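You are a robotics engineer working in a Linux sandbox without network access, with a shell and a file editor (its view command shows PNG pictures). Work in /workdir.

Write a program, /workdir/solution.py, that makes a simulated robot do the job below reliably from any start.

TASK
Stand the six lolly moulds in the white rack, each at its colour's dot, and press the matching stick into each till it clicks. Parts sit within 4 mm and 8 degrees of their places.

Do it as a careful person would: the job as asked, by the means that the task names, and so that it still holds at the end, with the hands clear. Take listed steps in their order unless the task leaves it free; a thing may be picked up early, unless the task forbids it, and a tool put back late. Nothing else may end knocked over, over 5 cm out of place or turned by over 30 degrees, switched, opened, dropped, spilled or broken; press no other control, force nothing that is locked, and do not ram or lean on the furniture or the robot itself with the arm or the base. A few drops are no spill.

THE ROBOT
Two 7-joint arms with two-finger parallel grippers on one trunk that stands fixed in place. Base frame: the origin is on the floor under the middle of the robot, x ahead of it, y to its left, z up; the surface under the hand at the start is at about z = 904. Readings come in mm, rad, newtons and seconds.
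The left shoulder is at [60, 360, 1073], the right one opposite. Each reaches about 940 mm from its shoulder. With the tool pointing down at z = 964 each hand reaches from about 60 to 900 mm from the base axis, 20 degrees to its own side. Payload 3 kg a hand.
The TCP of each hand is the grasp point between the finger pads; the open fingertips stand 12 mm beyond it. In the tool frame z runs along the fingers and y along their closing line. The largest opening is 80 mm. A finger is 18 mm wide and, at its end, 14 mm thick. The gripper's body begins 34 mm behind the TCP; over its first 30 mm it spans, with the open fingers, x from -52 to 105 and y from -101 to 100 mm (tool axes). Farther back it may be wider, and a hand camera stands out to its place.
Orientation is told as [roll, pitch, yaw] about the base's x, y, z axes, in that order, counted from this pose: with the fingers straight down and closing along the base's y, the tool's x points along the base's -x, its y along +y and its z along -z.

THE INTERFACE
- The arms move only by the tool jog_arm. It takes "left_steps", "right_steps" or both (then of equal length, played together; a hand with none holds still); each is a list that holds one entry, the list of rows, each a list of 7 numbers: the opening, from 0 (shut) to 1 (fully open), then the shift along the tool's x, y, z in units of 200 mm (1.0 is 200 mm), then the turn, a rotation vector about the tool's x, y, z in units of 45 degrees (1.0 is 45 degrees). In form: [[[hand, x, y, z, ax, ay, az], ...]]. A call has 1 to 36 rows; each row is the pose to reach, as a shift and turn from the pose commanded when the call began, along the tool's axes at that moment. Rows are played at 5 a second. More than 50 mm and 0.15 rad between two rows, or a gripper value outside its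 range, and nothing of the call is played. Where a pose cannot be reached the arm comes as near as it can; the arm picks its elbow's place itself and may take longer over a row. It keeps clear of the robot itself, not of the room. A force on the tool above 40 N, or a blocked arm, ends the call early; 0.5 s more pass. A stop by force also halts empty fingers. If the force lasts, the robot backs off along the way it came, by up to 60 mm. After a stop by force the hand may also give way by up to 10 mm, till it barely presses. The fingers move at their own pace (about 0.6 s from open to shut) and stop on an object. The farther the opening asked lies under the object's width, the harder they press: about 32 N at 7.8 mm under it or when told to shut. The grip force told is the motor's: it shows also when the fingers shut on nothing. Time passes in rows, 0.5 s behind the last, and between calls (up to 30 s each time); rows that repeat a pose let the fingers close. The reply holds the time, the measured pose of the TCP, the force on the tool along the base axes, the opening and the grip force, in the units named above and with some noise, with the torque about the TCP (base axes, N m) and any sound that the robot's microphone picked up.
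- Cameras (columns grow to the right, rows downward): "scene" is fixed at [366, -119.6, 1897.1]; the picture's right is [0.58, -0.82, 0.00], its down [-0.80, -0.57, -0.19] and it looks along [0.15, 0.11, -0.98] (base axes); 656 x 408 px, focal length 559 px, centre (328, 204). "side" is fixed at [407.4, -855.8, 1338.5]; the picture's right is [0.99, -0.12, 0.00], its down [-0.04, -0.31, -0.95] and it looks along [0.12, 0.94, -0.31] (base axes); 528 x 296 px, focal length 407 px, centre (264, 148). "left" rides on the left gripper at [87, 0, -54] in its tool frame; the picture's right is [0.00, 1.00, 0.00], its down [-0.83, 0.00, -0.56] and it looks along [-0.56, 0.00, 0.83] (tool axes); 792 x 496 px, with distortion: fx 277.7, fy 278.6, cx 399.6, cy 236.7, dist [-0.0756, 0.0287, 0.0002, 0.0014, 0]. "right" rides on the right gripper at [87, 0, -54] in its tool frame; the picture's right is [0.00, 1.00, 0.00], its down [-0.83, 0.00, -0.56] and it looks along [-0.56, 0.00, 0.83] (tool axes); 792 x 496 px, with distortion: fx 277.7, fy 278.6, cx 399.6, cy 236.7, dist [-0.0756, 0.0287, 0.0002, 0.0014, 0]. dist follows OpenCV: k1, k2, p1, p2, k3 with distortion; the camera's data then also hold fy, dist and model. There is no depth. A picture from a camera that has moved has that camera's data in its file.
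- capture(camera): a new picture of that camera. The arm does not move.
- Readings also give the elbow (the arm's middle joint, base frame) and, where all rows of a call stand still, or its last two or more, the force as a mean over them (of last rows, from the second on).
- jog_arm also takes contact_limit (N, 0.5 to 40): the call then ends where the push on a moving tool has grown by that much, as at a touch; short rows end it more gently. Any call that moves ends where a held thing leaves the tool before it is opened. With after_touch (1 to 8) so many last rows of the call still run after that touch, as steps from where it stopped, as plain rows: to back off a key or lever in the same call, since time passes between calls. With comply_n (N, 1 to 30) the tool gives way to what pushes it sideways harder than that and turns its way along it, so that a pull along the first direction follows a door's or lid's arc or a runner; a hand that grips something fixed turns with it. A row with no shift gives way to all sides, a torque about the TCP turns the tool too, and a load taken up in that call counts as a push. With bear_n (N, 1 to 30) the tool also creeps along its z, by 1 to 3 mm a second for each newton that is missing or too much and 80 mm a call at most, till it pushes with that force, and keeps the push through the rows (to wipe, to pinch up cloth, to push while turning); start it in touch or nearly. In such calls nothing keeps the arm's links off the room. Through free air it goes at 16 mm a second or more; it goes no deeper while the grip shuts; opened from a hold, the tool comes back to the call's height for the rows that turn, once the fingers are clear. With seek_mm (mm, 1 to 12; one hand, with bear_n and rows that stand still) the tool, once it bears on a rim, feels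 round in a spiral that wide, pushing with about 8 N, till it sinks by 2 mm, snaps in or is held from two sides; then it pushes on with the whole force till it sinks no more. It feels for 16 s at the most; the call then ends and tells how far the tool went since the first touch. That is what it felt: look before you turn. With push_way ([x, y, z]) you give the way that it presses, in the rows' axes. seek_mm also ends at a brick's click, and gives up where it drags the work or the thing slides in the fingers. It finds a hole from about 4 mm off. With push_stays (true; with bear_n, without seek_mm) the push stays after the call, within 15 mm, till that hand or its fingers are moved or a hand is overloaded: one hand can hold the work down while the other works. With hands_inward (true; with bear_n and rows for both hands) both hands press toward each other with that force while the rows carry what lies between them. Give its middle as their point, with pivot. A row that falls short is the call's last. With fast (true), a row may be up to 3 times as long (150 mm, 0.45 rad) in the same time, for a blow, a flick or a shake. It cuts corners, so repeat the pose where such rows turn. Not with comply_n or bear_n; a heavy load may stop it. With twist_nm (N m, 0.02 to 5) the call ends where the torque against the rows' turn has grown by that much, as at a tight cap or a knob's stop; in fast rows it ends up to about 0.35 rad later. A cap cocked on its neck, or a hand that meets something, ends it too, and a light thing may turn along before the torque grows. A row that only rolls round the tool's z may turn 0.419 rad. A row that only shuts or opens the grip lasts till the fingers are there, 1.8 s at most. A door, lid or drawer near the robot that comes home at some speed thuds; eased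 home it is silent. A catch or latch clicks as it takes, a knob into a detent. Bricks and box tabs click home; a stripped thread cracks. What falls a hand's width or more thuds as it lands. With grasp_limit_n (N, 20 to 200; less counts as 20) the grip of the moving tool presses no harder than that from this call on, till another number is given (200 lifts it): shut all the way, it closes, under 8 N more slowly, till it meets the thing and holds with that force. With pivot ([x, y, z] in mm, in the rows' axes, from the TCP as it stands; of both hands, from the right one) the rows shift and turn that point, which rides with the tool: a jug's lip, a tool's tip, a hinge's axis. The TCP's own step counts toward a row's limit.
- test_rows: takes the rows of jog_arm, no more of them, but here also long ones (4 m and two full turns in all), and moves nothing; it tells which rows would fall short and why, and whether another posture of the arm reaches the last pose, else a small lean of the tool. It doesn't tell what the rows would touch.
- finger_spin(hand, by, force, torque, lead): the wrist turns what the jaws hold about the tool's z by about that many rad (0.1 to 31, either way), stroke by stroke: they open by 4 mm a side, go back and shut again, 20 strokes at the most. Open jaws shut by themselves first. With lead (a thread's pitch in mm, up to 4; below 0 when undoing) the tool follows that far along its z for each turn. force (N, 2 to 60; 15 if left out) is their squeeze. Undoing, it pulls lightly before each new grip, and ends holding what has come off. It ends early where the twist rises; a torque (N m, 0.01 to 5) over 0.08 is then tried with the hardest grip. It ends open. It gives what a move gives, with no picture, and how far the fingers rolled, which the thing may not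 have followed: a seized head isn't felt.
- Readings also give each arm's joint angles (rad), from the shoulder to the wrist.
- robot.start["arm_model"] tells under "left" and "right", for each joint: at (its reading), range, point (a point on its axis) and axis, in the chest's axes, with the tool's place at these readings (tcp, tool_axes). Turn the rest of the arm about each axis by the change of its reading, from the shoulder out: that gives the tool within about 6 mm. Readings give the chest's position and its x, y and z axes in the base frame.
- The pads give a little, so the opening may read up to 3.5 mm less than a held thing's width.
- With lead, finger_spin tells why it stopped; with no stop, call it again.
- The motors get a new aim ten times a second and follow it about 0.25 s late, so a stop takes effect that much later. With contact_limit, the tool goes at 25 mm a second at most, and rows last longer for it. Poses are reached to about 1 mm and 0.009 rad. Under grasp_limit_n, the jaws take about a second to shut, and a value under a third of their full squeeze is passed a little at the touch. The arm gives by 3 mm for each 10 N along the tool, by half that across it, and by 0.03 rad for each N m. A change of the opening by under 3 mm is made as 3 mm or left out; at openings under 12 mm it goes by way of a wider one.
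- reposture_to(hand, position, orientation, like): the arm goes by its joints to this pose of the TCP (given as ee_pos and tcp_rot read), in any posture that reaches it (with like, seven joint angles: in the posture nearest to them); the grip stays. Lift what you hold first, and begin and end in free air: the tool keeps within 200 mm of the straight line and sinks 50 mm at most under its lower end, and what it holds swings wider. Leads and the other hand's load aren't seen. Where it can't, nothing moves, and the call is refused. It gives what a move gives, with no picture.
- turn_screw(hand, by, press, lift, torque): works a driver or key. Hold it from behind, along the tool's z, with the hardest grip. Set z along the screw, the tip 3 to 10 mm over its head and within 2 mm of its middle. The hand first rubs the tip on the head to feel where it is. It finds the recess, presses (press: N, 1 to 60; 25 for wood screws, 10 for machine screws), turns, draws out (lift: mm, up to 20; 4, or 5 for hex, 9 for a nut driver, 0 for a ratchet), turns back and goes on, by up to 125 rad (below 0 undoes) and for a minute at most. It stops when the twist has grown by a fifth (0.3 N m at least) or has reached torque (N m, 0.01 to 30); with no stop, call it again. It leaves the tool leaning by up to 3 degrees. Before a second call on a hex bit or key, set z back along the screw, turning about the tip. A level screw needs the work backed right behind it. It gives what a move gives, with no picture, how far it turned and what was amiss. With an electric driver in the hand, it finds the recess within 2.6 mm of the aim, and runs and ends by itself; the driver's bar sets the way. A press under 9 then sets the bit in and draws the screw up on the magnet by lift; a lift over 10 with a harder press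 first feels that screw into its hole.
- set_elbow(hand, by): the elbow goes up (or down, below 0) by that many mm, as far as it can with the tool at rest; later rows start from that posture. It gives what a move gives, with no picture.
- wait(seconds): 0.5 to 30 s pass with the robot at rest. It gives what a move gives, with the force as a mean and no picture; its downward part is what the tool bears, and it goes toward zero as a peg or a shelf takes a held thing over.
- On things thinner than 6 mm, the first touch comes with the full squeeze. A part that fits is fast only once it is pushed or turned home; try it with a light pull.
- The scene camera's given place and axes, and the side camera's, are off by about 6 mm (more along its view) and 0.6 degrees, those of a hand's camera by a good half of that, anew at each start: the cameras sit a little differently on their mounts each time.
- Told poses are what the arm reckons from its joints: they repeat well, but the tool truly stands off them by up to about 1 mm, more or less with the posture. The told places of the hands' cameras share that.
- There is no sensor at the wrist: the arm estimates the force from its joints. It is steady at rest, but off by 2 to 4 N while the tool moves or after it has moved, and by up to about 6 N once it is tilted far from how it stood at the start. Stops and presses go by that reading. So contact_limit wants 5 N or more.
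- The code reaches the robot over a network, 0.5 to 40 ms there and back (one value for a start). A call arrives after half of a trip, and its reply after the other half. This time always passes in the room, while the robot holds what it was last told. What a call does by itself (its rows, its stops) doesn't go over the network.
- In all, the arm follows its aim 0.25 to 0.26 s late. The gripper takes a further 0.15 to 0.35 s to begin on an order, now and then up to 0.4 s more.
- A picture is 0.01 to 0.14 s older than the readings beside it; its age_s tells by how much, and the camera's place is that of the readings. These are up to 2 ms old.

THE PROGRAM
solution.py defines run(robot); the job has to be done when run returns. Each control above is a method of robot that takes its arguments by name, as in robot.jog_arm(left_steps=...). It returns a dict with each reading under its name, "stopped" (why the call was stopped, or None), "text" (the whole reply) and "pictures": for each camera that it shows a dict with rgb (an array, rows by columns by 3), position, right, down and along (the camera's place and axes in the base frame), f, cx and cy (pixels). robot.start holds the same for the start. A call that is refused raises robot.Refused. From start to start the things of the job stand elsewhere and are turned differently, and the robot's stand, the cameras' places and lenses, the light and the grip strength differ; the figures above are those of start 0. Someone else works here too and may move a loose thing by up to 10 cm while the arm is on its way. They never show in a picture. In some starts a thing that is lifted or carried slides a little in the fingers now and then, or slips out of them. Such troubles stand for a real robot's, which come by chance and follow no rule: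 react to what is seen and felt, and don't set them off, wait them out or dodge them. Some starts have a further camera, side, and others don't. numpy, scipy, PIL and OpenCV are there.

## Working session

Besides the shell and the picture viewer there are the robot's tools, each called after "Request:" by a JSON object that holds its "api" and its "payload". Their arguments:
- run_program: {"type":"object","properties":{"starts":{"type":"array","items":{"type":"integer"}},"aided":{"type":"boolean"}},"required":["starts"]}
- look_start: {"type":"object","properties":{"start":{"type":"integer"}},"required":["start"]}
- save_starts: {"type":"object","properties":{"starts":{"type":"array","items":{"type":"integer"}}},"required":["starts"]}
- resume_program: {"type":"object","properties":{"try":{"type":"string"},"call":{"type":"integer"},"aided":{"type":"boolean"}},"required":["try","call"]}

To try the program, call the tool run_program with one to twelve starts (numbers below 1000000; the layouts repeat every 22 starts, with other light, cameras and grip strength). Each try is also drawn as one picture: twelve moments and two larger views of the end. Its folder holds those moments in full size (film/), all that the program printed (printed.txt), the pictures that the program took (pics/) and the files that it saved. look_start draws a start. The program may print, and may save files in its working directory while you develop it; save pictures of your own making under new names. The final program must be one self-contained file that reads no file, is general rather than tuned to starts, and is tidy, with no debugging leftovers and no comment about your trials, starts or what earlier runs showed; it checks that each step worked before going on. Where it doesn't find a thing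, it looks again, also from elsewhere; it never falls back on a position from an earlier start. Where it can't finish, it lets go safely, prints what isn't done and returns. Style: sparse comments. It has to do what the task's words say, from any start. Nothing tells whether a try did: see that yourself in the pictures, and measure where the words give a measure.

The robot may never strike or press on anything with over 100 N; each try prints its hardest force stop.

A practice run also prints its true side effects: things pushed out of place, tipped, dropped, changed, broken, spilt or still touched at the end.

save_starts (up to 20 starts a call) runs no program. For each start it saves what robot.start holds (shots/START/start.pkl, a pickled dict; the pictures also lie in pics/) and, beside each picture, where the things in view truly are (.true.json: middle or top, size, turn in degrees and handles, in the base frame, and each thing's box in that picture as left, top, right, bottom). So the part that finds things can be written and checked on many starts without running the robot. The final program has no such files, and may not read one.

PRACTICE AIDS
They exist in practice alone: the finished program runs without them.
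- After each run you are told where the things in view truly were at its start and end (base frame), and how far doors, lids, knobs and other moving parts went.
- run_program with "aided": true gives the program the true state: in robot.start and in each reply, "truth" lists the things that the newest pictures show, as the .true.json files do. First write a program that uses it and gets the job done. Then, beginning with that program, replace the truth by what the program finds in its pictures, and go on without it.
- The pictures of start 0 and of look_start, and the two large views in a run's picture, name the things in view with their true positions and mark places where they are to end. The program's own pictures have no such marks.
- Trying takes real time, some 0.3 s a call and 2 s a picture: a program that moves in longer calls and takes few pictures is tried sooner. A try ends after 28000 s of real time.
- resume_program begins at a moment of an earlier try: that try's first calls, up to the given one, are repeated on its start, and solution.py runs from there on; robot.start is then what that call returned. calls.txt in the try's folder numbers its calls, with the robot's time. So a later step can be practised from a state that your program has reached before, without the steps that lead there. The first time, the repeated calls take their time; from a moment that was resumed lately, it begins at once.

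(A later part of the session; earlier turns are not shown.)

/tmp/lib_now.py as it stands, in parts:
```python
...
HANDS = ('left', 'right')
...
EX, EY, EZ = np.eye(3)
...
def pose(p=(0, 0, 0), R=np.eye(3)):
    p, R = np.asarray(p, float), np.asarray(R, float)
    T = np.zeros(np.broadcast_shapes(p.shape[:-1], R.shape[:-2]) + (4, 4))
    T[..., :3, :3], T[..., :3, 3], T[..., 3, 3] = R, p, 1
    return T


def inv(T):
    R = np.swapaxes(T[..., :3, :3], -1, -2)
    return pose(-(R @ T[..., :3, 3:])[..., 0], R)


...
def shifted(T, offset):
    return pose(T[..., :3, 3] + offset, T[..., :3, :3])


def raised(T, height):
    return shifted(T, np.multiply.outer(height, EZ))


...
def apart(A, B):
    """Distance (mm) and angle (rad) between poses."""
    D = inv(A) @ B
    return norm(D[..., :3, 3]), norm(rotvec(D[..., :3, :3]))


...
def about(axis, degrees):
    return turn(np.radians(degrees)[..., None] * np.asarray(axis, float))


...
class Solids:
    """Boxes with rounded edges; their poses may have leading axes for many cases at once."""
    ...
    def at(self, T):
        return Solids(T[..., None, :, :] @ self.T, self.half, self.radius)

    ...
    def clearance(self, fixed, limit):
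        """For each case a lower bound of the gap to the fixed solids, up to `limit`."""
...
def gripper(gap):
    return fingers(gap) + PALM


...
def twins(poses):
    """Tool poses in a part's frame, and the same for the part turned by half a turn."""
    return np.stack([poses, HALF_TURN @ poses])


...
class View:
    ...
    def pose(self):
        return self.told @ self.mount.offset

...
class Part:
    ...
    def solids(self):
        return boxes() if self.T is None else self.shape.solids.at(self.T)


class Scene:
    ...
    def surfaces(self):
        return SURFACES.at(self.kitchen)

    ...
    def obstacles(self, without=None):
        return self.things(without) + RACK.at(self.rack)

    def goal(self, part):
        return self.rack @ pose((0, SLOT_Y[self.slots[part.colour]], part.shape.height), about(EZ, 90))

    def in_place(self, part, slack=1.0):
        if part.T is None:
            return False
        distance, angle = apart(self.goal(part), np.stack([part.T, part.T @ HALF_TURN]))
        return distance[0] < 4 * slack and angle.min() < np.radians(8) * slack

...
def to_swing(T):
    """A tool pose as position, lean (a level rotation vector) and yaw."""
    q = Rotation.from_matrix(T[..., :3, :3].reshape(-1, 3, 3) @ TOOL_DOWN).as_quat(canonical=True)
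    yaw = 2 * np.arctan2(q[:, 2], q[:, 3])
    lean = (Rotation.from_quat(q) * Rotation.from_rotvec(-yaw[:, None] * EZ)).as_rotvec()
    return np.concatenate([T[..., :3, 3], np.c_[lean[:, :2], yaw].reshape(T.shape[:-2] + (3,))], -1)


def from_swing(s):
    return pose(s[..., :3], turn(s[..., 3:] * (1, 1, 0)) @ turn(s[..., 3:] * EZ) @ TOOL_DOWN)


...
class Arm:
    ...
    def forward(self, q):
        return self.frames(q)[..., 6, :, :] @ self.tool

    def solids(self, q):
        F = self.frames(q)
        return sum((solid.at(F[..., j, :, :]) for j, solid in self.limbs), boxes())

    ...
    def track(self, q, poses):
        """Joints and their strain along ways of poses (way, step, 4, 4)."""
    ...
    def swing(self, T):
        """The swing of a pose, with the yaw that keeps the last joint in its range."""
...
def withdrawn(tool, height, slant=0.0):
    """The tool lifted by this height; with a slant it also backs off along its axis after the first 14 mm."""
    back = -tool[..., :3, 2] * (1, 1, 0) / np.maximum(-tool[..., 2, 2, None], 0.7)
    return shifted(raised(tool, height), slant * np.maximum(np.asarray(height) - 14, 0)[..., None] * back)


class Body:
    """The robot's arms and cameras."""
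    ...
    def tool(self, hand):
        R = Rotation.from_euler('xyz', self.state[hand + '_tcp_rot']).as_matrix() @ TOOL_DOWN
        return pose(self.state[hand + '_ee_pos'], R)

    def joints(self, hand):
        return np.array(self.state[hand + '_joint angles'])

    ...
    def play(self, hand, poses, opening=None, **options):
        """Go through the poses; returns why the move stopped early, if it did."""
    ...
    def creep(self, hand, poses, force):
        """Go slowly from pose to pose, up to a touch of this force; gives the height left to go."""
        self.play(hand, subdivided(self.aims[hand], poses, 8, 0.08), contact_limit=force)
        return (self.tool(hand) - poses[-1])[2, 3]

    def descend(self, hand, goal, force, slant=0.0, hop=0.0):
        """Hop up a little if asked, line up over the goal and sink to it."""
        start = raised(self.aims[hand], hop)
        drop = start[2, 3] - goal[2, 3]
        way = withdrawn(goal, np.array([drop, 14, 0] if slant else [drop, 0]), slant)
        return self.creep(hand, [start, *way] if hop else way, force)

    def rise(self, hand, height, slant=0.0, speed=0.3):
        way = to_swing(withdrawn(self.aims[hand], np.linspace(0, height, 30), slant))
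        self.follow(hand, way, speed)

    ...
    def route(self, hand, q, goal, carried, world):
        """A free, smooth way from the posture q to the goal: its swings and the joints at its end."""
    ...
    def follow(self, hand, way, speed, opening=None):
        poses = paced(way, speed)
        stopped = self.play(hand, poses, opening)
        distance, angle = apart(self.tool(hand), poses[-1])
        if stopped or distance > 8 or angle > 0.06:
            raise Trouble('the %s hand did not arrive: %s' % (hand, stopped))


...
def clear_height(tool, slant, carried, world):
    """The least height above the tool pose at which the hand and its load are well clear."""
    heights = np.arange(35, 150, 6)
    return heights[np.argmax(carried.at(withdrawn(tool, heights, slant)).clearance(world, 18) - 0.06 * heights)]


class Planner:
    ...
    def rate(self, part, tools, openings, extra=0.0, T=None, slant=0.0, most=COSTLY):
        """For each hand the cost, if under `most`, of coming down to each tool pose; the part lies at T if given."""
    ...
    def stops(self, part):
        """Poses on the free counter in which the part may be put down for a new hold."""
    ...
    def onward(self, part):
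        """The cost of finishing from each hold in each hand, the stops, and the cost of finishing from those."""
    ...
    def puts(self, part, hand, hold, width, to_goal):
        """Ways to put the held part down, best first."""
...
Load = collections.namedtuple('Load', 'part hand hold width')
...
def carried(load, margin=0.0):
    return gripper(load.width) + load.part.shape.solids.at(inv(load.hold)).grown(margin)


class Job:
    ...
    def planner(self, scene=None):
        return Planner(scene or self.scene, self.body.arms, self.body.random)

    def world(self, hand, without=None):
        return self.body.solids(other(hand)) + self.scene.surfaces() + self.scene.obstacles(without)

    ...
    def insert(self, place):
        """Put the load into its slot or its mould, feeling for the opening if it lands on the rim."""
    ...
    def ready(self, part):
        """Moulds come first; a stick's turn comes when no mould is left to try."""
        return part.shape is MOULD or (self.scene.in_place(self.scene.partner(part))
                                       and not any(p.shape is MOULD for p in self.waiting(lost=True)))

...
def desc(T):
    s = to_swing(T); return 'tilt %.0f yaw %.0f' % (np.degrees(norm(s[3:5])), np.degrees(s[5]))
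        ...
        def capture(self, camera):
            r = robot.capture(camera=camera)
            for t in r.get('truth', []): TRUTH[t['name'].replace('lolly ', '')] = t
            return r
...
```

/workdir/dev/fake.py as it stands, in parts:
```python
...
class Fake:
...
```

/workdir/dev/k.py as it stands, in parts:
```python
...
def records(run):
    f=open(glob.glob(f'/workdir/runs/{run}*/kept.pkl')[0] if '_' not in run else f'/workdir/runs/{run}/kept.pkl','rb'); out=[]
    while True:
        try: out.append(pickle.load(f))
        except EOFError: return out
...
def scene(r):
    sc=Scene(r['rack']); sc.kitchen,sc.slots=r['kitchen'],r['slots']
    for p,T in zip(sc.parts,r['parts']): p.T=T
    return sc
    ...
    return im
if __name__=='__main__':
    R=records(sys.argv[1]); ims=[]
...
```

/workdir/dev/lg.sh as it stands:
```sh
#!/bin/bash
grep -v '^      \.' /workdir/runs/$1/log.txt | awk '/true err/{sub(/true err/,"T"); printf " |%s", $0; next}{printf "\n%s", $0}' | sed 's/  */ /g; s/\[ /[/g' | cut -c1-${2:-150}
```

Request:
{"api": "resume_program", "payload": {"try": "014_start33", "call": 115}}

```text
start 33: the program ran to its end; ended at 322 s after 2 calls; force stops 0; side effects: none; picture: runs/015_start33/film.png
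truly, at the start (base frame, mm): red lolly mould middle [763.0, -122.0, 954.0], turned -90.0 degrees; orange lolly mould middle [763.0, -230.0, 954.0], turned -90.0 degrees; yellow lolly mould middle [836.0, 57.0, 914.0], turned -92.0 degrees; green lolly mould middle [763.0, -176.0, 954.0], turned -90.0 degrees; blue lolly mould middle [763.0, -68.0, 954.0], turned -90.0 degrees; purple lolly mould middle [847.0, -20.0, 914.0], turned 103.0 degrees; red lolly stick middle [534.0, -176.0, 965.0], turned -90.0 degrees; orange lolly stick middle [433.0, -3.0, 919.0], turned 17.0 degrees; yellow lolly stick middle [534.0, -230.0, 965.0], turned -90.0 degrees; green lolly stick middle [534.0, -14.0, 965.0], turned -90.0 degrees; blue lolly stick middle [534.0, -122.0, 965.0], turned -90.0 degrees; purple lolly stick middle [534.0, -68.0, 965.0], turned -90.0 degrees; toaster lever middle [661.0, 230.0, 1030.0], slid to -0.0 (shut 0.0, open 76.0); toaster browning dial middle [552.0, 200.0, 942.0], turned to 100.0 degrees (shut 0.0, open 250.0); toaster cancel button middle [555.0, 260.0, 942.0], slid to -0.0 (shut 0.0, open 2.0); toaster middle [692.0, 230.0, 999.0], turned -90.0 degrees
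truly, at the end (base frame, mm): red lolly mould middle [655.0, 38.0, 961.0], turned -90.0 degrees; orange lolly mould middle [654.0, -15.0, 961.0], turned 90.0 degrees; yellow lolly mould middle [836.0, 57.0, 914.0], turned -92.0 degrees; green lolly mould middle [655.0, -123.0, 961.0], turned 91.0 degrees; blue lolly mould middle [656.0, -177.0, 961.0], turned -89.0 degrees; purple lolly mould middle [657.0, -231.0, 961.0], turned -89.0 degrees; red lolly stick middle [536.0, -176.0, 965.0], turned -90.0 degrees; orange lolly stick middle [433.0, -3.0, 919.0], turned 17.0 degrees; yellow lolly stick middle [537.0, -230.0, 965.0], turned -90.0 degrees; green lolly stick middle [535.0, -15.0, 965.0], turned -89.0 degrees; blue lolly stick middle [536.0, -122.0, 965.0], turned -90.0 degrees; purple lolly stick middle [536.0, -69.0, 965.0], turned -89.0 degrees; dial middle [920.0, -90.0, 952.0], turned to 0.0 degrees (shut 0.0, open 355.0); kitchen timer middle [920.0, -90.0, 921.0], turned -78.0 degrees; lolly rack middle [656.0, -96.0, 940.0], turned -90.0 degrees; toaster middle [692.0, 230.0, 999.0], turned -90.0 degrees
truly, parts that move: toaster lever slides from 0 (shut) to 76 (open) mm: -0 at the start, -0 to -0 on the way, -0 at the end; toaster browning dial turns from 0 (shut) to 250 (open) degrees: 100 at the start, 100 to 100 on the way, 100 at the end; toaster cancel button slides from 0 (shut) to 2 (open) mm: -0 at the start, -0 to -0 on the way, -0 at the end; kitchen scale tare button slides from 0 (shut) to 2 (open) mm: -0 at the start, -0 to -0 on the way, -0 at the end; kettle switch turns from 0 (shut) to 14 (open) degrees: 0 at the start, 0 to 0 on the way, 0 at the end; kettle lid turns from 0 (shut) to 82 (open) degrees: -0 at the start, -0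 to -0 on the way, -0 at the end; dial turns from 0 (shut) to 355 (open) degrees: 0 at the start, 0 to 0 on the way, 0 at the end
0.2 s {'stopped': None, 'text': 'every row is in reach', 'every row is in reach': ''}
0.2 s {'stopped': None, 'text': 'every row is in reach', 'every row is in reach': ''}
```

Request:
{"api": "resume_program", "payload": {"try": "014_start34", "call": 90}}

```text
start 34: the program ran to its end; ended at 202 s after 2 calls; force stops 0; side effects: none; picture: runs/016_start34/film.png
truly, at the start (base frame, mm): red lolly mould middle [713.0, -172.0, 954.0], turned -90.0 degrees; orange lolly mould middle [729.0, -384.0, 922.0], turned 94.0 degrees; yellow lolly mould middle [713.0, -10.0, 954.0], turned -90.0 degrees; green lolly mould middle [668.0, -264.0, 954.0], turned -90.0 degrees; blue lolly mould middle [713.0, -118.0, 954.0], turned -90.0 degrees; purple lolly mould middle [713.0, -64.0, 954.0], turned -90.0 degrees; red lolly stick middle [484.0, -226.0, 965.0], turned -90.0 degrees; orange lolly stick middle [464.0, 100.0, 927.0], turned 141.0 degrees; yellow lolly stick middle [494.0, -362.0, 927.0], turned -93.0 degrees; green lolly stick middle [484.0, -64.0, 965.0], turned -90.0 degrees; blue lolly stick middle [484.0, -172.0, 965.0], turned -90.0 degrees; purple lolly stick middle [484.0, -118.0, 965.0], turned -90.0 degrees; toaster lever middle [611.0, 180.0, 1030.0], slid to -0.0 (shut 0.0, open 76.0); toaster middle [642.0, 180.0, 999.0], turned -90.0 degrees; toaster browning dial middle [502.0, 150.0, 942.0], turned to 100.0 degrees (shut 0.0, open 250.0); toaster cancel button middle [505.0, 210.0, 942.0], slid to -0.0 (shut 0.0, open 2.0)
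truly, at the end (base frame, mm): red lolly mould middle [604.0, -11.0, 961.0], turned -90.0 degrees; orange lolly mould middle [330.0, -24.0, 922.0], turned 40.0 degrees; yellow lolly mould middle [604.0, -118.0, 961.0], turned -90.0 degrees; green lolly mould middle [605.0, -173.0, 961.0], turned -90.0 degrees; blue lolly mould middle [604.0, -227.0, 961.0], turned -90.0 degrees; purple lolly mould middle [605.0, -281.0, 961.0], turned -90.0 degrees; red lolly stick middle [484.0, -226.0, 965.0], turned -90.0 degrees; orange lolly stick middle [464.0, 100.0, 927.0], turned 141.0 degrees; yellow lolly stick middle [494.0, -362.0, 927.0], turned -93.0 degrees; green lolly stick middle [484.0, -64.0, 965.0], turned -90.0 degrees; blue lolly stick middle [484.0, -172.0, 965.0], turned -90.0 degrees; purple lolly stick middle [484.0, -118.0, 965.0], turned -90.0 degrees; kettle lid middle [621.0, 455.0, 1119.0], turned to -0.0 degrees (shut 0.0, open 82.0); kettle switch middle [523.0, 403.0, 942.0], turned to 0.0 degrees (shut 0.0, open 14.0); kitchen scale tare button middle [469.0, -526.0, 923.0], slid to -0.0 (shut 0.0, open 2.0); kettle middle [620.0, 427.0, 1018.0], turned -90.0 degrees
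truly, parts that move: toaster lever slides from 0 (shut) to 76 (open) mm: -0 at the start, -0 to -0 on the way, -0 at the end; toaster browning dial turns from 0 (shut) to 250 (open) degrees: 100 at the start, 100 to 100 on the way, 100 at the end; toaster cancel button slides from 0 (shut) to 2 (open) mm: -0 at the start, -0 to -0 on the way, -0 at the end; kitchen scale tare button slides from 0 (shut) to 2 (open) mm: -0 at the start, -0 to -0 on the way, -0 at the end; dial turns from 0 (shut) to 355 (open) degrees: 0 at the start, 0 to 0 on the way, 0 at the end; kettle lid turns from 0 (shut) to 82 (open) degrees: -0 at the start, -0 to -0 on the way, -0 at the end; kettle switch turns from 0 (shut) to 14 (open) degrees: 0 at the start, 0 to 0 on the way, 0 at the end
[-0.35 -0.9   0.06  2.51  0.04  1.53 -0.31]
[ 0.52  0.43 -0.74]
[-0.43 -0.84  1.65  2.29  0.15  1.02  0.18]
0.4 s {'stopped': None, 'text': 'every row is in reach', 'every row is in reach': ''}
[ 0.52  0.43 -0.74]
[ 0.62  0.15  0.7   2.23 -0.78  1.3  -2.26]
2.2 s {'stopped': None, 'text': 'left hand would fall short: row 27, 28, 29, 30, 31, 32, 33, 34 (row 27: joint 2, 7 at its end (1 is at the shoulder); short by 4.0 mm and 1.117 rad; another posture of the arm reaches the last pose)', 'left hand would fall short': 'row 27, 28, 29, 30, 31, 32, 33, 34 (row 27: joint 2, 7 at its end (1 is at the shoulder); short by 4.0 mm and 1.117 rad; another posture of the arm reaches the last pose)'}
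```

```bash
cd /workdir && cat /tmp/lib_now.py > solution.py && cat >> solution.py <<'E'

def run(robot):
    b=Body(robot); np.set_printoptions(precision=2,suppress=True)
    def show(h,G): print('%.1f'%b.state['time'],(b.tool(h)-G)[:3,3],'%.3f'%apart(b.tool(h),G)[1],b.joints(h),b.state['stopped'],'|',[l for l in b.state['text'].split('\n') if ':' not in l or 'short' in l or 'reach' in l])
    if b.tool('right')[0,3]>800:
        b.opening['right']=59; T=b.tool('right'); G=pose((865,55,930),T[:3,:3])
        b.descend('right',G,8,1.); show('right',G)
        for _ in range(2): b.creep('right',G[None],8); show('right',G)
        U=withdrawn(G,70,1.); b.play('right',withdrawn(G,np.linspace(0,70,8),1.)); show('right',U)
    else:
        G=shifted(b.tool('left'),(3.9,-5.8,-9.1)); show('left',G); b.opening['left']=35
        for _ in range(2): b.play('left',G[None]); show('left',G)
E
```

```text
(no output)
```

Request:
{"api": "resume_program", "payload": {"try": "014_start33", "call": 115}}

```text
start 33: the program ran to its end; ended at 329 s after 4 calls; force stops 0; side effects: none; picture: runs/017_start33/film.png
truly, at the start (base frame, mm): red lolly mould middle [763.0, -122.0, 954.0], turned -90.0 degrees; orange lolly mould middle [763.0, -230.0, 954.0], turned -90.0 degrees; yellow lolly mould middle [836.0, 57.0, 914.0], turned -92.0 degrees; green lolly mould middle [763.0, -176.0, 954.0], turned -90.0 degrees; blue lolly mould middle [763.0, -68.0, 954.0], turned -90.0 degrees; purple lolly mould middle [847.0, -20.0, 914.0], turned 103.0 degrees; red lolly stick middle [534.0, -176.0, 965.0], turned -90.0 degrees; orange lolly stick middle [433.0, -3.0, 919.0], turned 17.0 degrees; yellow lolly stick middle [534.0, -230.0, 965.0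], turned -90.0 degrees; green lolly stick middle [534.0, -14.0, 965.0], turned -90.0 degrees; blue lolly stick middle [534.0, -122.0, 965.0], turned -90.0 degrees; purple lolly stick middle [534.0, -68.0, 965.0], turned -90.0 degrees; toaster lever middle [661.0, 230.0, 1030.0], slid to -0.0 (shut 0.0, open 76.0); toaster browning dial middle [552.0, 200.0, 942.0], turned to 100.0 degrees (shut 0.0, open 250.0); toaster cancel button middle [555.0, 260.0, 942.0], slid to -0.0 (shut 0.0, open 2.0); toaster middle [692.0, 230.0, 999.0], turned -90.0 degrees
truly, at the end (base frame, mm): red lolly mould middle [655.0, 39.0, 961.0], turned -90.0 degrees; orange lolly mould middle [654.0, -15.0, 961.0], turned 90.0 degrees; yellow lolly mould middle [836.0, 57.0, 914.0], turned -92.0 degrees; green lolly mould middle [656.0, -123.0, 961.0], turned 91.0 degrees; blue lolly mould middle [656.0, -177.0, 961.0], turned -90.0 degrees; purple lolly mould middle [657.0, -231.0, 961.0], turned -89.0 degrees; red lolly stick middle [536.0, -176.0, 965.0], turned -90.0 degrees; orange lolly stick middle [433.0, -3.0, 919.0], turned 17.0 degrees; yellow lolly stick middle [537.0, -230.0, 965.0], turned -90.0 degrees; green lolly stick middle [535.0, -15.0, 965.0], turned -89.0 degrees; blue lolly stick middle [536.0, -122.0, 965.0], turned -90.0 degrees; purple lolly stick middle [536.0, -69.0, 965.0], turned -89.0 degrees; dial middle [920.0, -90.0, 952.0], turned to 0.0 degrees (shut 0.0, open 355.0); kitchen timer middle [920.0, -90.0, 921.0], turned -78.0 degrees; lolly rack middle [656.0, -96.0, 940.0], turned -90.0 degrees; toaster middle [692.0, 230.0, 999.0], turned -90.0 degrees
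truly, parts that move: toaster lever slides from 0 (shut) to 76 (open) mm: -0 at the start, -0 to -0 on the way, -0 at the end; toaster browning dial turns from 0 (shut) to 250 (open) degrees: 100 at the start, 100 to 100 on the way, 100 at the end; toaster cancel button slides from 0 (shut) to 2 (open) mm: -0 at the start, -0 to -0 on the way, -0 at the end; dial turns from 0 (shut) to 355 (open) degrees: 0 at the start, 0 to 0 on the way, 0 at the end
325.8 [0.7 1.5 7.8] 0.011 [ 0.35  1.3   0.38  0.58 -0.47  0.71 -2.72] None | ['the right forearm leant on something, up to 18 N']
326.6 [0.7 1.6 7.9] 0.012 [ 0.35  1.3   0.38  0.58 -0.47  0.71 -2.72] None | ['the right forearm leant on something, up to 18 N']
327.3 [0.7 1.6 7.9] 0.011 [ 0.35  1.3   0.38  0.58 -0.47  0.71 -2.72] None | ['the right forearm leant on something, up to 18 N']
329.4 [-0.47  0.48  0.  ] 0.009 [ 0.23  0.92  0.4   1.11 -0.51  0.58 -2.61] None | ['the right forearm leant on something, up to 18 N']
```

Request:
{"api": "resume_program", "payload": {"try": "014_start34", "call": 91}}

```text
start 34: the program ran to its end; ended at 208 s after 2 calls; force stops 0; side effects: none; picture: runs/018_start34/film.png
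truly, at the start (base frame, mm): red lolly mould middle [713.0, -172.0, 954.0], turned -90.0 degrees; orange lolly mould middle [729.0, -384.0, 922.0], turned 94.0 degrees; yellow lolly mould middle [713.0, -10.0, 954.0], turned -90.0 degrees; green lolly mould middle [668.0, -264.0, 954.0], turned -90.0 degrees; blue lolly mould middle [713.0, -118.0, 954.0], turned -90.0 degrees; purple lolly mould middle [713.0, -64.0, 954.0], turned -90.0 degrees; red lolly stick middle [484.0, -226.0, 965.0], turned -90.0 degrees; orange lolly stick middle [464.0, 100.0, 927.0], turned 141.0 degrees; yellow lolly stick middle [494.0, -362.0, 927.0], turned -93.0 degrees; green lolly stick middle [484.0, -64.0, 965.0], turned -90.0 degrees; blue lolly stick middle [484.0, -172.0, 965.0], turned -90.0 degrees; purple lolly stick middle [484.0, -118.0, 965.0], turned -90.0 degrees; toaster lever middle [611.0, 180.0, 1030.0], slid to -0.0 (shut 0.0, open 76.0); toaster middle [642.0, 180.0, 999.0], turned -90.0 degrees; toaster browning dial middle [502.0, 150.0, 942.0], turned to 100.0 degrees (shut 0.0, open 250.0); toaster cancel button middle [505.0, 210.0, 942.0], slid to -0.0 (shut 0.0, open 2.0)
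truly, at the end (base frame, mm): red lolly mould middle [604.0, -11.0, 961.0], turned -90.0 degrees; orange lolly mould middle [330.0, -24.0, 922.0], turned 40.0 degrees; yellow lolly mould middle [604.0, -118.0, 961.0], turned -90.0 degrees; green lolly mould middle [605.0, -173.0, 961.0], turned -90.0 degrees; blue lolly mould middle [604.0, -227.0, 961.0], turned -90.0 degrees; purple lolly mould middle [605.0, -281.0, 961.0], turned -90.0 degrees; red lolly stick middle [484.0, -226.0, 965.0], turned -90.0 degrees; orange lolly stick middle [464.0, 100.0, 927.0], turned 141.0 degrees; yellow lolly stick middle [494.0, -362.0, 927.0], turned -93.0 degrees; green lolly stick middle [484.0, -64.0, 965.0], turned -90.0 degrees; blue lolly stick middle [484.0, -172.0, 965.0], turned -90.0 degrees; purple lolly stick middle [484.0, -118.0, 965.0], turned -90.0 degrees; toaster browning dial middle [502.0, 150.0, 942.0], turned to 100.0 degrees (shut 0.0, open 250.0); drying board middle [600.0, -145.0, 936.0], turned -90.0 degrees; kitchen scale tare button middle [469.0, -526.0, 923.0], slid to -0.0 (shut 0.0, open 2.0); lolly rack middle [604.0, -146.0, 940.0], turned -90.0 degrees
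truly, parts that move: toaster lever slides from 0 (shut) to 76 (open) mm: -0 at the start, -0 to -0 on the way, -0 at the end; toaster browning dial turns from 0 (shut) to 250 (open) degrees: 100 at the start, 100 to 100 on the way, 100 at the end; toaster cancel button slides from 0 (shut) to 2 (open) mm: -0 at the start, -0 to -0 on the way, -0 at the end; kettle lid turns from 0 (shut) to 82 (open) degrees: -0 at the start, -0 to -0 on the way, -0 at the end; kettle switch turns from 0 (shut) to 14 (open) degrees: 0 at the start, 0 to 0 on the way, 0 at the end; kitchen scale tare button slides from 0 (shut) to 2 (open) mm: -0 at the start, -0 to -0 on the way, -0 at the end
206.9 [-3.9  5.8  9.1] 0.000 [-0.53 -0.59  1.83  2.23 -0.36  1.19 -0.97] None | ['left hand out of reach, approached as far as the arm can: row 23 (row 23: the arm would meet the other arm; short by 12.0 mm and 0.052 rad)']
207.7 [-3.9  5.9  9.1] 0.001 [-0.53 -0.59  1.83  2.23 -0.36  1.19 -0.97] None | ['left hand out of reach, approached as far as the arm can: row 1 (row 1: the arm would meet the other arm; short by 12.0 mm and 0.0 rad)']
208.4 [-3.9  6.   9.1] 0.001 [-0.53 -0.59  1.83  2.23 -0.36  1.19 -0.97] None | []
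```

```bash
cd /workdir && cat > dev/t_j3.py <<'E'
from k import *
import fake
np.set_printoptions(precision=2,suppress=True,linewidth=200)
b=Body(fake.Fake(12)); L,Rr=b.arms['left'],b.arms['right']
q=np.array([-0.53,-0.59,1.83,2.23,-0.36,1.19,-0.97]); T=L.forward(q); print(T, np.degrees(to_swing(T)[3:]))
print(Rr.rest, Rr.points)
for qr in (Rr.rest, np.array([0,-0.92,-0.16,2.51,-0.13,1.54,-0.1])):
  A=L.solids(q)+gripper(35).at(T); B=Rr.solids(qr)+gripper(80).at(Rr.forward(qr))
  for i in range(len(A.half)):
    d=[float(Solids(A.T[i:i+1],A.half[i:i+1],A.radius[i:i+1]).clearance(Solids(B.T[m:m+1],B.half[m:m+1],B.radius[m:m+1]),400)) for m in range(len(B.half))]
    if min(d)<200: print(i,np.round(d[:6]),A.T[i,:3,3])
E
OMP_NUM_THREADS=1 python3 dev/t_j3.py; grep -l "leant\|out of reach" runs/*/printed.txt runs/*/log.txt
```

```text
[[  0.4    0.66   0.64 283.02]
 [  0.38  -0.75   0.54 -53.31]
 [  0.83   0.03  -0.55 978.71]
 [  0.     0.     0.     1.  ]] [  36.76  -43.07 -137.66]
[-0.09 -0.91 -0.11  2.51 -0.08  1.54 -0.15] [[  60.2 -360.1 1073.1]
 [  60.2 -360.1 1073.1]
 [ -89.8 -341.2 1350.6]
 [ -18.8 -355.6 1390. ]
 [ 360.1 -428.3 1463.7]
 [ 360.1 -428.3 1463.7]
 [ 446.6 -444.3 1356.7]]
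1 [148. 254. 242. 300. 361. 283.] [  39.46   51.16 1236.92]
2 [159. 271. 248. 318. 376. 297.] [  48.94  -39.19 1156.09]
3 [ 91. 249. 247. 280. 339. 224.] [ 137.37 -128.93 1112.31]
4 [ 75. 221. 223. 279. 327. 225.] [ 139.46 -175.89 1102.97]
11 [184. 332. 328. 363. 382. 231.] [ 238.24  -91.53 1017.49]
15 [109. 270. 265. 307. 357. 237.] [ 181.39 -140.05 1066.73]
16 [130. 296. 294. 329. 356. 211.] [ 195.68 -127.85 1054.35]
17 [160. 321. 321. 354. 370. 218.] [ 209.34 -116.2  1042.52]
1 [148. 262. 248. 300. 360. 282.] [  39.46   51.16 1236.92]
2 [159. 283. 258. 317. 375. 296.] [  48.94  -39.19 1156.09]
3 [ 88. 256. 251. 285. 338. 223.] [ 137.37 -128.93 1112.31]
4 [ 75. 230. 227. 281. 326. 224.] [ 139.46 -175.89 1102.97]
11 [184. 336. 329. 365. 382. 230.] [ 238.24  -91.53 1017.49]
15 [107. 278. 268. 310. 356. 237.] [ 181.39 -140.05 1066.73]
16 [130. 301. 296. 332. 356. 210.] [ 195.68 -127.85 1054.35]
17 [160. 325. 322. 357. 370. 218.] [ 209.34 -116.2  1042.52]
runs/017_start33/printed.txt
runs/018_start34/printed.txt
```

```bash
cd /workdir && cat dev/fake.py; cat > dev/t_way.py <<'E'
from k import *
import fake
np.set_printoptions(precision=1,suppress=True,linewidth=200)
def job_at(run,t,kind,layout):
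    r=[r for r in records(run) if r['kind']==kind and int(r['time'])==t][0]
    j=Job(fake.Fake(layout)); j.scene=scene(r); j.body.state={**j.body.state,**r['state']}; j.body.aims={h:j.body.tool(h) for h in HANDS}
    return j,r
if __name__=='__main__':
    j,r=job_at('014_start34',416,'hand',12); part=j.scene.parts[r['part']]; hand='right'
    load=Load(part,hand,inv(r['T'])@j.body.tool(hand),r['load'][2]); world=j.world(hand)
    print('start room',carried(load,4).at(j.body.tool(hand)).clearance(world,30), j.body.arms[hand].solids(j.body.joints(hand)).clearance(world,30))
    for put in j.planner().puts(*load,True)[:14]:
        h=clear_height(put.tool,0,carried(load,4),world); P=raised(put.tool,np.array([h,14,0]))
        way=j.body.route(hand,j.body.joints(hand),P[0],carried(load,4),world)
        print('%.1f'%put.cost,put.final,desc(put.tool),put.tool[:3,3],h,carried(load,4).at(P[0]).clearance(world,30),way is not None, way is not None and j.body.arms[hand].track(way[1],P[None])[1])
E
OMP_NUM_THREADS=1 python3 dev/t_way.py
```

```text
"""Kinematic stand-in for the robot (no physics)."""
import sys,pickle,numpy as np
sys.path.insert(0,'/workdir/dev')
import lib as L
from scipy.spatial.transform import Rotation
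class Fake:
    class Refused(Exception): pass
    def __init__(s,n):
        s.start=pickle.load(open(f'/workdir/shots/{n}/start.pkl','rb')); s.state=dict(s.start)
        chest=L.pose(s.start['chest position'],np.transpose(s.start['chest axes']))
        s.arms={h:L.Arm(s.start['arm_model'][h],chest) for h in L.HANDS}
        s.q={h:np.array(s.start[h+'_joint angles']) for h in L.HANDS}; s.t=0; s.calls=0
    def jog_arm(s,left_steps=None,right_steps=None,**kw):
        for h,rows in (('left',left_steps),('right',right_steps)):
            if rows is None: continue
            rows=np.array(rows[0]); assert 1<=len(rows)<=36
            a=s.arms[h]; T0=a.forward(s.q[h])
            P=T0@L.pose(rows[:,1:4]*200,L.turn(rows[:,4:]*np.pi/4))
            PP=np.concatenate([T0[None],P]); d,w=L.apart(PP[:-1],PP[1:]); assert d.max()<50 and w.max()<.15,(d,w)
            fine=np.concatenate([L.blend(A,B,[.5,1]) for A,B in zip(PP[:-1],PP[1:])])
            q,c=a.track(s.q[h],fine); s.q[h]=q[-1]; T=a.forward(q[-1])
            s.state[h+'_ee_pos']=T[:3,3].tolist(); s.state[h+'_tcp_rot']=Rotation.from_matrix(T[:3,:3]@L.TOOL_DOWN).as_euler('xyz').tolist()
            s.state[h+'_joint angles']=q[-1].tolist(); s.state[h+'_finger_gap']=rows[-1,0]*80
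            s.t+=len(rows)*.2+.5; s.calls+=1
        s.state['time']=s.t; s.state['stopped']=None
        return dict(s.state)
    def capture(s,camera): return {'pictures':{camera:s.start['pictures'][camera]}}
start room 20.921504724337012 30.0
```

```bash
cd /workdir && cat > /tmp/t.py <<'E'
import sys; sys.path.insert(0,'/workdir/dev')
from t_way import *
j,r=job_at('014_start34',416,'hand',12); part=j.scene.parts[r['part']]; hand='right'
hold=inv(r['T'])@j.body.tool(hand); print(hold.round(2)); P=j.planner(); held,stops,values=P.onward(part); print(len(stops),values.min(),values.max(),held.min())
tools=stops[:,None]@twins(hold); tilt=np.degrees(np.arccos(-tools[...,2,2])); low=gripper(24).at(tools).clearance(j.scene.surfaces(),9)
for i in range(0,len(stops),12): print(stops[i,:3,3],stops[i,2,:3].round(2),values[i],tilt[i],low[i])
print(P.rate(part,tools,24.)[1].min())
E
OMP_NUM_THREADS=1 python3 /tmp/t.py
```

```text
[[-0.5  0.  -0.9  7.7]
 [ 0.   1.   0.  -0.6]
 [ 0.9  0.  -0.5 33.3]
 [ 0.   0.   0.   1. ]]
72 6.5953193084760136 18.63049918010605 1.6300548754611201e-07
[ 329.2 -265.   919.7] [-0.  -1.  -0.2] 6.595340186204941 [95.1 95.5] [-107.8 -109.8]
[ 329.2 -265.   919.7] [ 0.  -1.  -0.2] 10.211255245441691 [95.1 95.5] [-107.8 -109.8]
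[ 329.2 -145.   919.7] [-0.  -1.  -0.2] 6.595321455986932 [95.1 95.5] [-107.8 -109.8]
[ 329.2 -145.   919.7] [ 0.  -1.  -0.2] 7.749147402148726 [95.1 95.5] [-107.8 -109.8]
[329.1 -25.  919.8] [-0.  -1.  -0.2] 7.224454624426036 [95.1 95.5] [-107.8 -109.8]
[329.1 -25.  919.8] [ 0.  -1.  -0.2] 7.355483348311509 [95.1 95.5] [-107.8 -109.8]
inf
```

```bash
cd /workdir && cat >> /tmp/t.py <<'E'
tools=j.scene.goal(part)@twins(hold); print([ (p.name,j.scene.in_place(p)) for p in j.scene.parts])
print(P.rate(part,tools,24.,most=500), [desc(t) for t in tools], gripper(24).at(tools).clearance(j.scene.obstacles(part),12))
print(j.ready(part))
E
OMP_NUM_THREADS=1 python3 /tmp/t.py | tail -4; bash dev/lg.sh 014_start34 | grep 'take\|put\|TROU\|pressing' | sed -n '14,60p'
```

```text
[('red mould', np.True_), ('orange mould', np.True_), ('yellow mould', np.True_), ('green mould', np.True_), ('blue mould', np.True_), ('purple mould', np.True_), ('red stick', np.True_), ('orange stick', np.False_), ('yellow stick', False), ('green stick', np.True_), ('blue stick', np.True_), ('purple stick', np.True_)]
[[ 68.5   inf]
 [ 68.7 185.7]] ['tilt 63 yaw 90', 'tilt 64 yaw -90'] [ -2.9 -15.6]
True
159 take orange mould right cost 10.2 tilt 16 yaw -98 [12.3 0. 4.9] w 23.0 op 46
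185 put stop cost 5.9 tilt 6 yaw -141 [329.1 -25. 922.1]
206 TROUBLE the left hand did not arrive: None
235 pressing? orange stick 14.8 14.7
235 pressing? yellow stick 14.2 14.3
267 take orange mould left cost 4.3 tilt 28 yaw 40 [0. 0. 30.] w 23.0 op 35
290 put stop cost 4.1 tilt 60 yaw 140 [329.2 -265.1 943.8]
305 take orange mould left cost 0.0 tilt 0 yaw -40 [0. 0. 30.] w 23.0 op 35
314 put goal cost 0.0 tilt 0 yaw -90 [600.3 -63.5 961.1]
329 take blue stick right cost 0.0 tilt 0 yaw 90 [0. 0. 28.] w 12.0 op 24
337 put goal cost 0.0 tilt 0 yaw 90 [603.4 -226.5 998. ]
348 take purple stick right cost 0.0 tilt 0 yaw 91 [0. 0. 36.] w 12.0 op 24
356 put goal cost 0.0 tilt 0 yaw 90 [602.9 -280.4 998. ]
367 take green stick right cost 0.0 tilt 0 yaw 90 [0. 0. 28.] w 12.0 op 24
375 put goal cost 0.0 tilt 0 yaw 90 [603.2 -172.4 998.1]
385 take red stick right cost 0.0 tilt 0 yaw 90 [0. 0. 36.] w 12.0 op 24
393 put goal cost 0.0 tilt 0 yaw 90 [603. -10.9 998.1]
411 take yellow stick right cost 5.4 tilt 17 yaw 91 [7.4 0. 33.2] w 12.0 op 24
416 TROUBLE there is no free way with the yellow stick
462 pressing? yellow stick 11.9 13.6
486 take yellow stick right cost 15.7 tilt 6 yaw -91 [5. 0. 28.] w 12.0 op 24
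500 put stop cost 15.3 tilt 6 yaw 40 [329.1 -25. 927.2]
512 take yellow stick right cost 12.5 tilt 32 yaw 129 [23.4 -13.6 5.3] w 3.9 op 21
521 put stop cost 15.6 tilt 30 yaw 123 [329.2 -145. 927.2]
531 take yellow stick right cost 13.0 tilt 45 yaw 120 [22.8 -16.3 5.3] w 3.9 op 20
539 put stop cost 15.9 tilt 45 yaw 127 [329.2 -145. 927.2]
556 take yellow stick left cost 12.7 tilt 34 yaw -60 [25.6 -12.1 5.3] w 3.9 op 22
564 put stop cost 15.6 tilt 33 yaw -55 [329.2 -145. 927.2]
574 take yellow stick left cost 13.8 tilt 37 yaw -62 [21.6 -16.6 5.3] w 3.9 op 21
587 put stop cost 8.3 tilt 61 yaw 52 [329.2 -145. 919.7]
598 take yellow stick left cost 3.6 tilt 29 yaw -28 [0. -7.5 32.9] w 18.0 op 31
612 put goal cost 1.6 tilt 70 yaw 179 [601.5 -117.4 998.1]
633 take orange stick right cost 16.9 tilt 19 yaw 71 [19.7 13.9 5.3] w 3.9 op 27
647 put stop cost 15.5 tilt 26 yaw -142 [329.1 -25. 927.2]
666 take orange stick left cost 13.4 tilt 35 yaw 43 [21.1 -16.1 5.3] w 3.9 op 22
680 put stop cost 15.7 tilt 36 yaw -63 [329.2 -145. 927.2]
698 take orange stick right cost 12.6 tilt 43 yaw 122 [19.4 -17.7 5.3] w 3.9 op 23
713 take orange stick left cost 11.8 tilt 22 yaw -67 [23.3 -14.4 5.3] w 3.9 op 24
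721 put stop cost 15.5 tilt 26 yaw -66 [329.2 -145. 927.2]
737 take orange stick right cost 12.6 tilt 38 yaw 120 [23.4 -14.8 5.3] w 3.9 op 22
745 take orange stick right cost 11.8 tilt 28 yaw 116 [23.5 -14.8 5.3] w 3.9 op 23
753 put stop cost 15.5 tilt 27 yaw 133 [329.1 -25. 927.2]
763 take orange stick right cost 12.6 tilt 30 yaw 132 [23.6 -14.1 5.3] w 3.9 op 20
771 put stop cost 15.5 tilt 28 yaw 122 [329.2 -145. 927.2]
781 take orange stick right cost 13.4 tilt 59 yaw 125 [21.4 -16.8 5.3] w 3.9 op 20
794 put stop cost 6.9 tilt 34 yaw -123 [329.2 -145. 919.7]
815 take orange stick left cost 4.5 tilt 28 yaw -30 [0. -7.1 26.6] w 18.0 op 30
```

```bash
cd /workdir && grep -E ' 1(3[89]|40)\.[0-9]' runs/014_start28/calls.txt; grep -c "left the tool" runs/01[0-4]*/log.txt | grep -v ':0'; cat /tmp/lib_now.py > solution.py && cat >> solution.py <<'E'

def run(robot):
    b=Body(robot); np.set_printoptions(precision=1,suppress=True)
    def where():
        for t in robot.capture(camera='right').get('truth',[]):
            if t['name']=='orange lolly mould': print('   mould',t['centre'],t.get('turn'),t.get('tilt'))
    def show(s): print(s,'%.1f'%b.state['time'],b.tool('right')[:3,3],b.state['right_wrist_force'],b.state['stopped'],'|',[l for l in b.state['text'].split('\n') if ':' not in l])
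    a=b.arms['right']
    G=from_swing(np.array([674,-129,1040,0,0,0.])); G=pose(G[:3,3],about(EY,-20)@G[:3,:3])
    if G[2,0]<0: G=pose(G[:3,3],about(EY,40)@G[:3,:3])
    print(G.round(2))
    b.follow('right',np.linspace(a.swing(b.tool('right')),a.swing(raised(G,60)),40),1,0); where()
    b.descend('right',raised(G,-105),5); show('touch')
    for force,dy in ((3,-25),(6,-25),(2,-25)):
        T=b.tool('right'); b.aims['right']=T
        rows=shifted(T,np.outer(np.linspace(0,dy,7),EY))
        b.play('right',rows,bear_n=force,push_way=(-T[2,:3]).tolist()); show('drag %d'%force); where()
    b.aims['right']=b.tool('right'); b.rise('right',60); where()
E
```

```text
70 140.9 s jog_arm
71 140.9 s capture
runs/011_start2/log.txt:2
runs/012_start13/log.txt:2
runs/012_start2/log.txt:4
runs/013_start28/log.txt:2
runs/013_start29/log.txt:2
runs/014_start28/log.txt:2
runs/014_start31/log.txt:6
```

Request:
{"api": "resume_program", "payload": {"try": "014_start28", "call": 70, "aided": true}}

```text
start 28: the program ran to its end; ended at 159 s after 11 calls; force stops 0; side effects: none; picture: runs/019_start28/film.png
truly, at the start (base frame, mm): red lolly mould middle [713.0, -122.0, 954.0], turned -90.0 degrees; orange lolly mould middle [718.0, -313.0, 944.0], turned 178.0 degrees; yellow lolly mould middle [713.0, 40.0, 954.0], turned -90.0 degrees; green lolly mould middle [713.0, -176.0, 954.0], turned -90.0 degrees; blue lolly mould middle [713.0, -68.0, 954.0], turned -90.0 degrees; purple lolly mould middle [713.0, -14.0, 954.0], turned -90.0 degrees; red lolly stick middle [484.0, -176.0, 965.0], turned -90.0 degrees; orange lolly stick middle [530.0, 28.0, 929.0], turned -151.0 degrees; yellow lolly stick middle [421.0, -323.0, 919.0], turned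 -26.0 degrees; green lolly stick middle [529.0, -39.0, 929.0], turned -167.0 degrees; blue lolly stick middle [484.0, -122.0, 965.0], turned -90.0 degrees; purple lolly stick middle [484.0, -68.0, 965.0], turned -90.0 degrees; toaster lever middle [611.0, 230.0, 1030.0], slid to -0.0 (shut 0.0, open 76.0); toaster browning dial middle [502.0, 200.0, 942.0], turned to 100.0 degrees (shut 0.0, open 250.0); toaster cancel button middle [505.0, 260.0, 942.0], slid to -0.0 (shut 0.0, open 2.0); toaster middle [642.0, 230.0, 999.0], turned -90.0 degrees
truly, at the end (base frame, mm): red lolly mould middle [714.0, -122.0, 954.0], turned -90.0 degrees; orange lolly mould middle [674.0, -129.0, 924.0], turned -177.0 degrees; yellow lolly mould middle [713.0, 40.0, 954.0], turned -90.0 degrees; green lolly mould middle [713.0, -176.0, 954.0], turned -90.0 degrees; blue lolly mould middle [605.0, -177.0, 961.0], turned -90.0 degrees; purple lolly mould middle [603.0, -231.0, 961.0], turned -90.0 degrees; red lolly stick middle [484.0, -176.0, 965.0], turned -90.0 degrees; orange lolly stick middle [530.0, 28.0, 929.0], turned -151.0 degrees; yellow lolly stick middle [421.0, -323.0, 919.0], turned -26.0 degrees; green lolly stick middle [529.0, -39.0, 929.0], turned -167.0 degrees; blue lolly stick middle [484.0, -122.0, 965.0], turned -90.0 degrees; purple lolly stick middle [484.0, -68.0, 965.0], turned -90.0 degrees; lolly rack middle [604.0, -95.0, 940.0], turned -90.0 degrees; drying board middle [600.0, -95.0, 936.0], turned -90.0 degrees; teapot lid middle [856.0, -259.0, 1033.0], turned -80.0 degrees; teapot middle [855.0, -255.0, 963.0], turned -80.0 degrees
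truly, parts that move: toaster lever slides from 0 (shut) to 76 (open) mm: -0 at the start, -0 to -0 on the way, -0 at the end; toaster browning dial turns from 0 (shut) to 250 (open) degrees: 100 at the start, 100 to 100 on the way, 100 at the end; toaster cancel button slides from 0 (shut) to 2 (open) mm: -0 at the start, -0 to -0 on the way, -0 at the end; dial turns from 0 (shut) to 355 (open) degrees: 0 at the start, 0 to 0 on the way, 0 at the end; kitchen scale tare button slides from 0 (shut) to 2 (open) mm: -0 at the start, -0 to -0 on the way, -0 at the end; kettle lid turns from 0 (shut) to 82 (open) degrees: -0 at the start, -0 to -0 on the way, -0 at the end; kettle switch turns from 0 (shut) to 14 (open) degrees: 0 at the start, 0 to 0 on the way, 0 at the end
[[  -0.9    0.    -0.3  674. ]
 [   0.     1.     0.  -129. ]
 [   0.3    0.    -0.9 1040. ]
 [   0.     0.     0.     1. ]]
   mould [674.0, -129.0, 924.0] None 88
touch 151.1 [ 675.5 -129.1  966.8] [-2.5, 0.3, 2.2] stopped in row 19 (right hand): the force on the tool changed by as much as was asked; the commanded pose now lies on the row's line, as far along as the tool got | []
drag 3 153.1 [ 674.2 -154.3  966.6] [-0.7, 0.2, 1.7] None | []
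   mould [674.0, -129.0, 924.0] None 88
drag 6 155.0 [ 674.5 -179.2  965.2] [-2.0, 1.4, 3.8] None | []
   mould [674.0, -129.0, 924.0] None 88
drag 2 156.9 [ 674.9 -204.2  965.8] [-1.5, -0.3, 3.4] None | []
   mould [674.0, -129.0, 924.0] None 88
   mould [674.0, -129.0, 924.0] None 88
```

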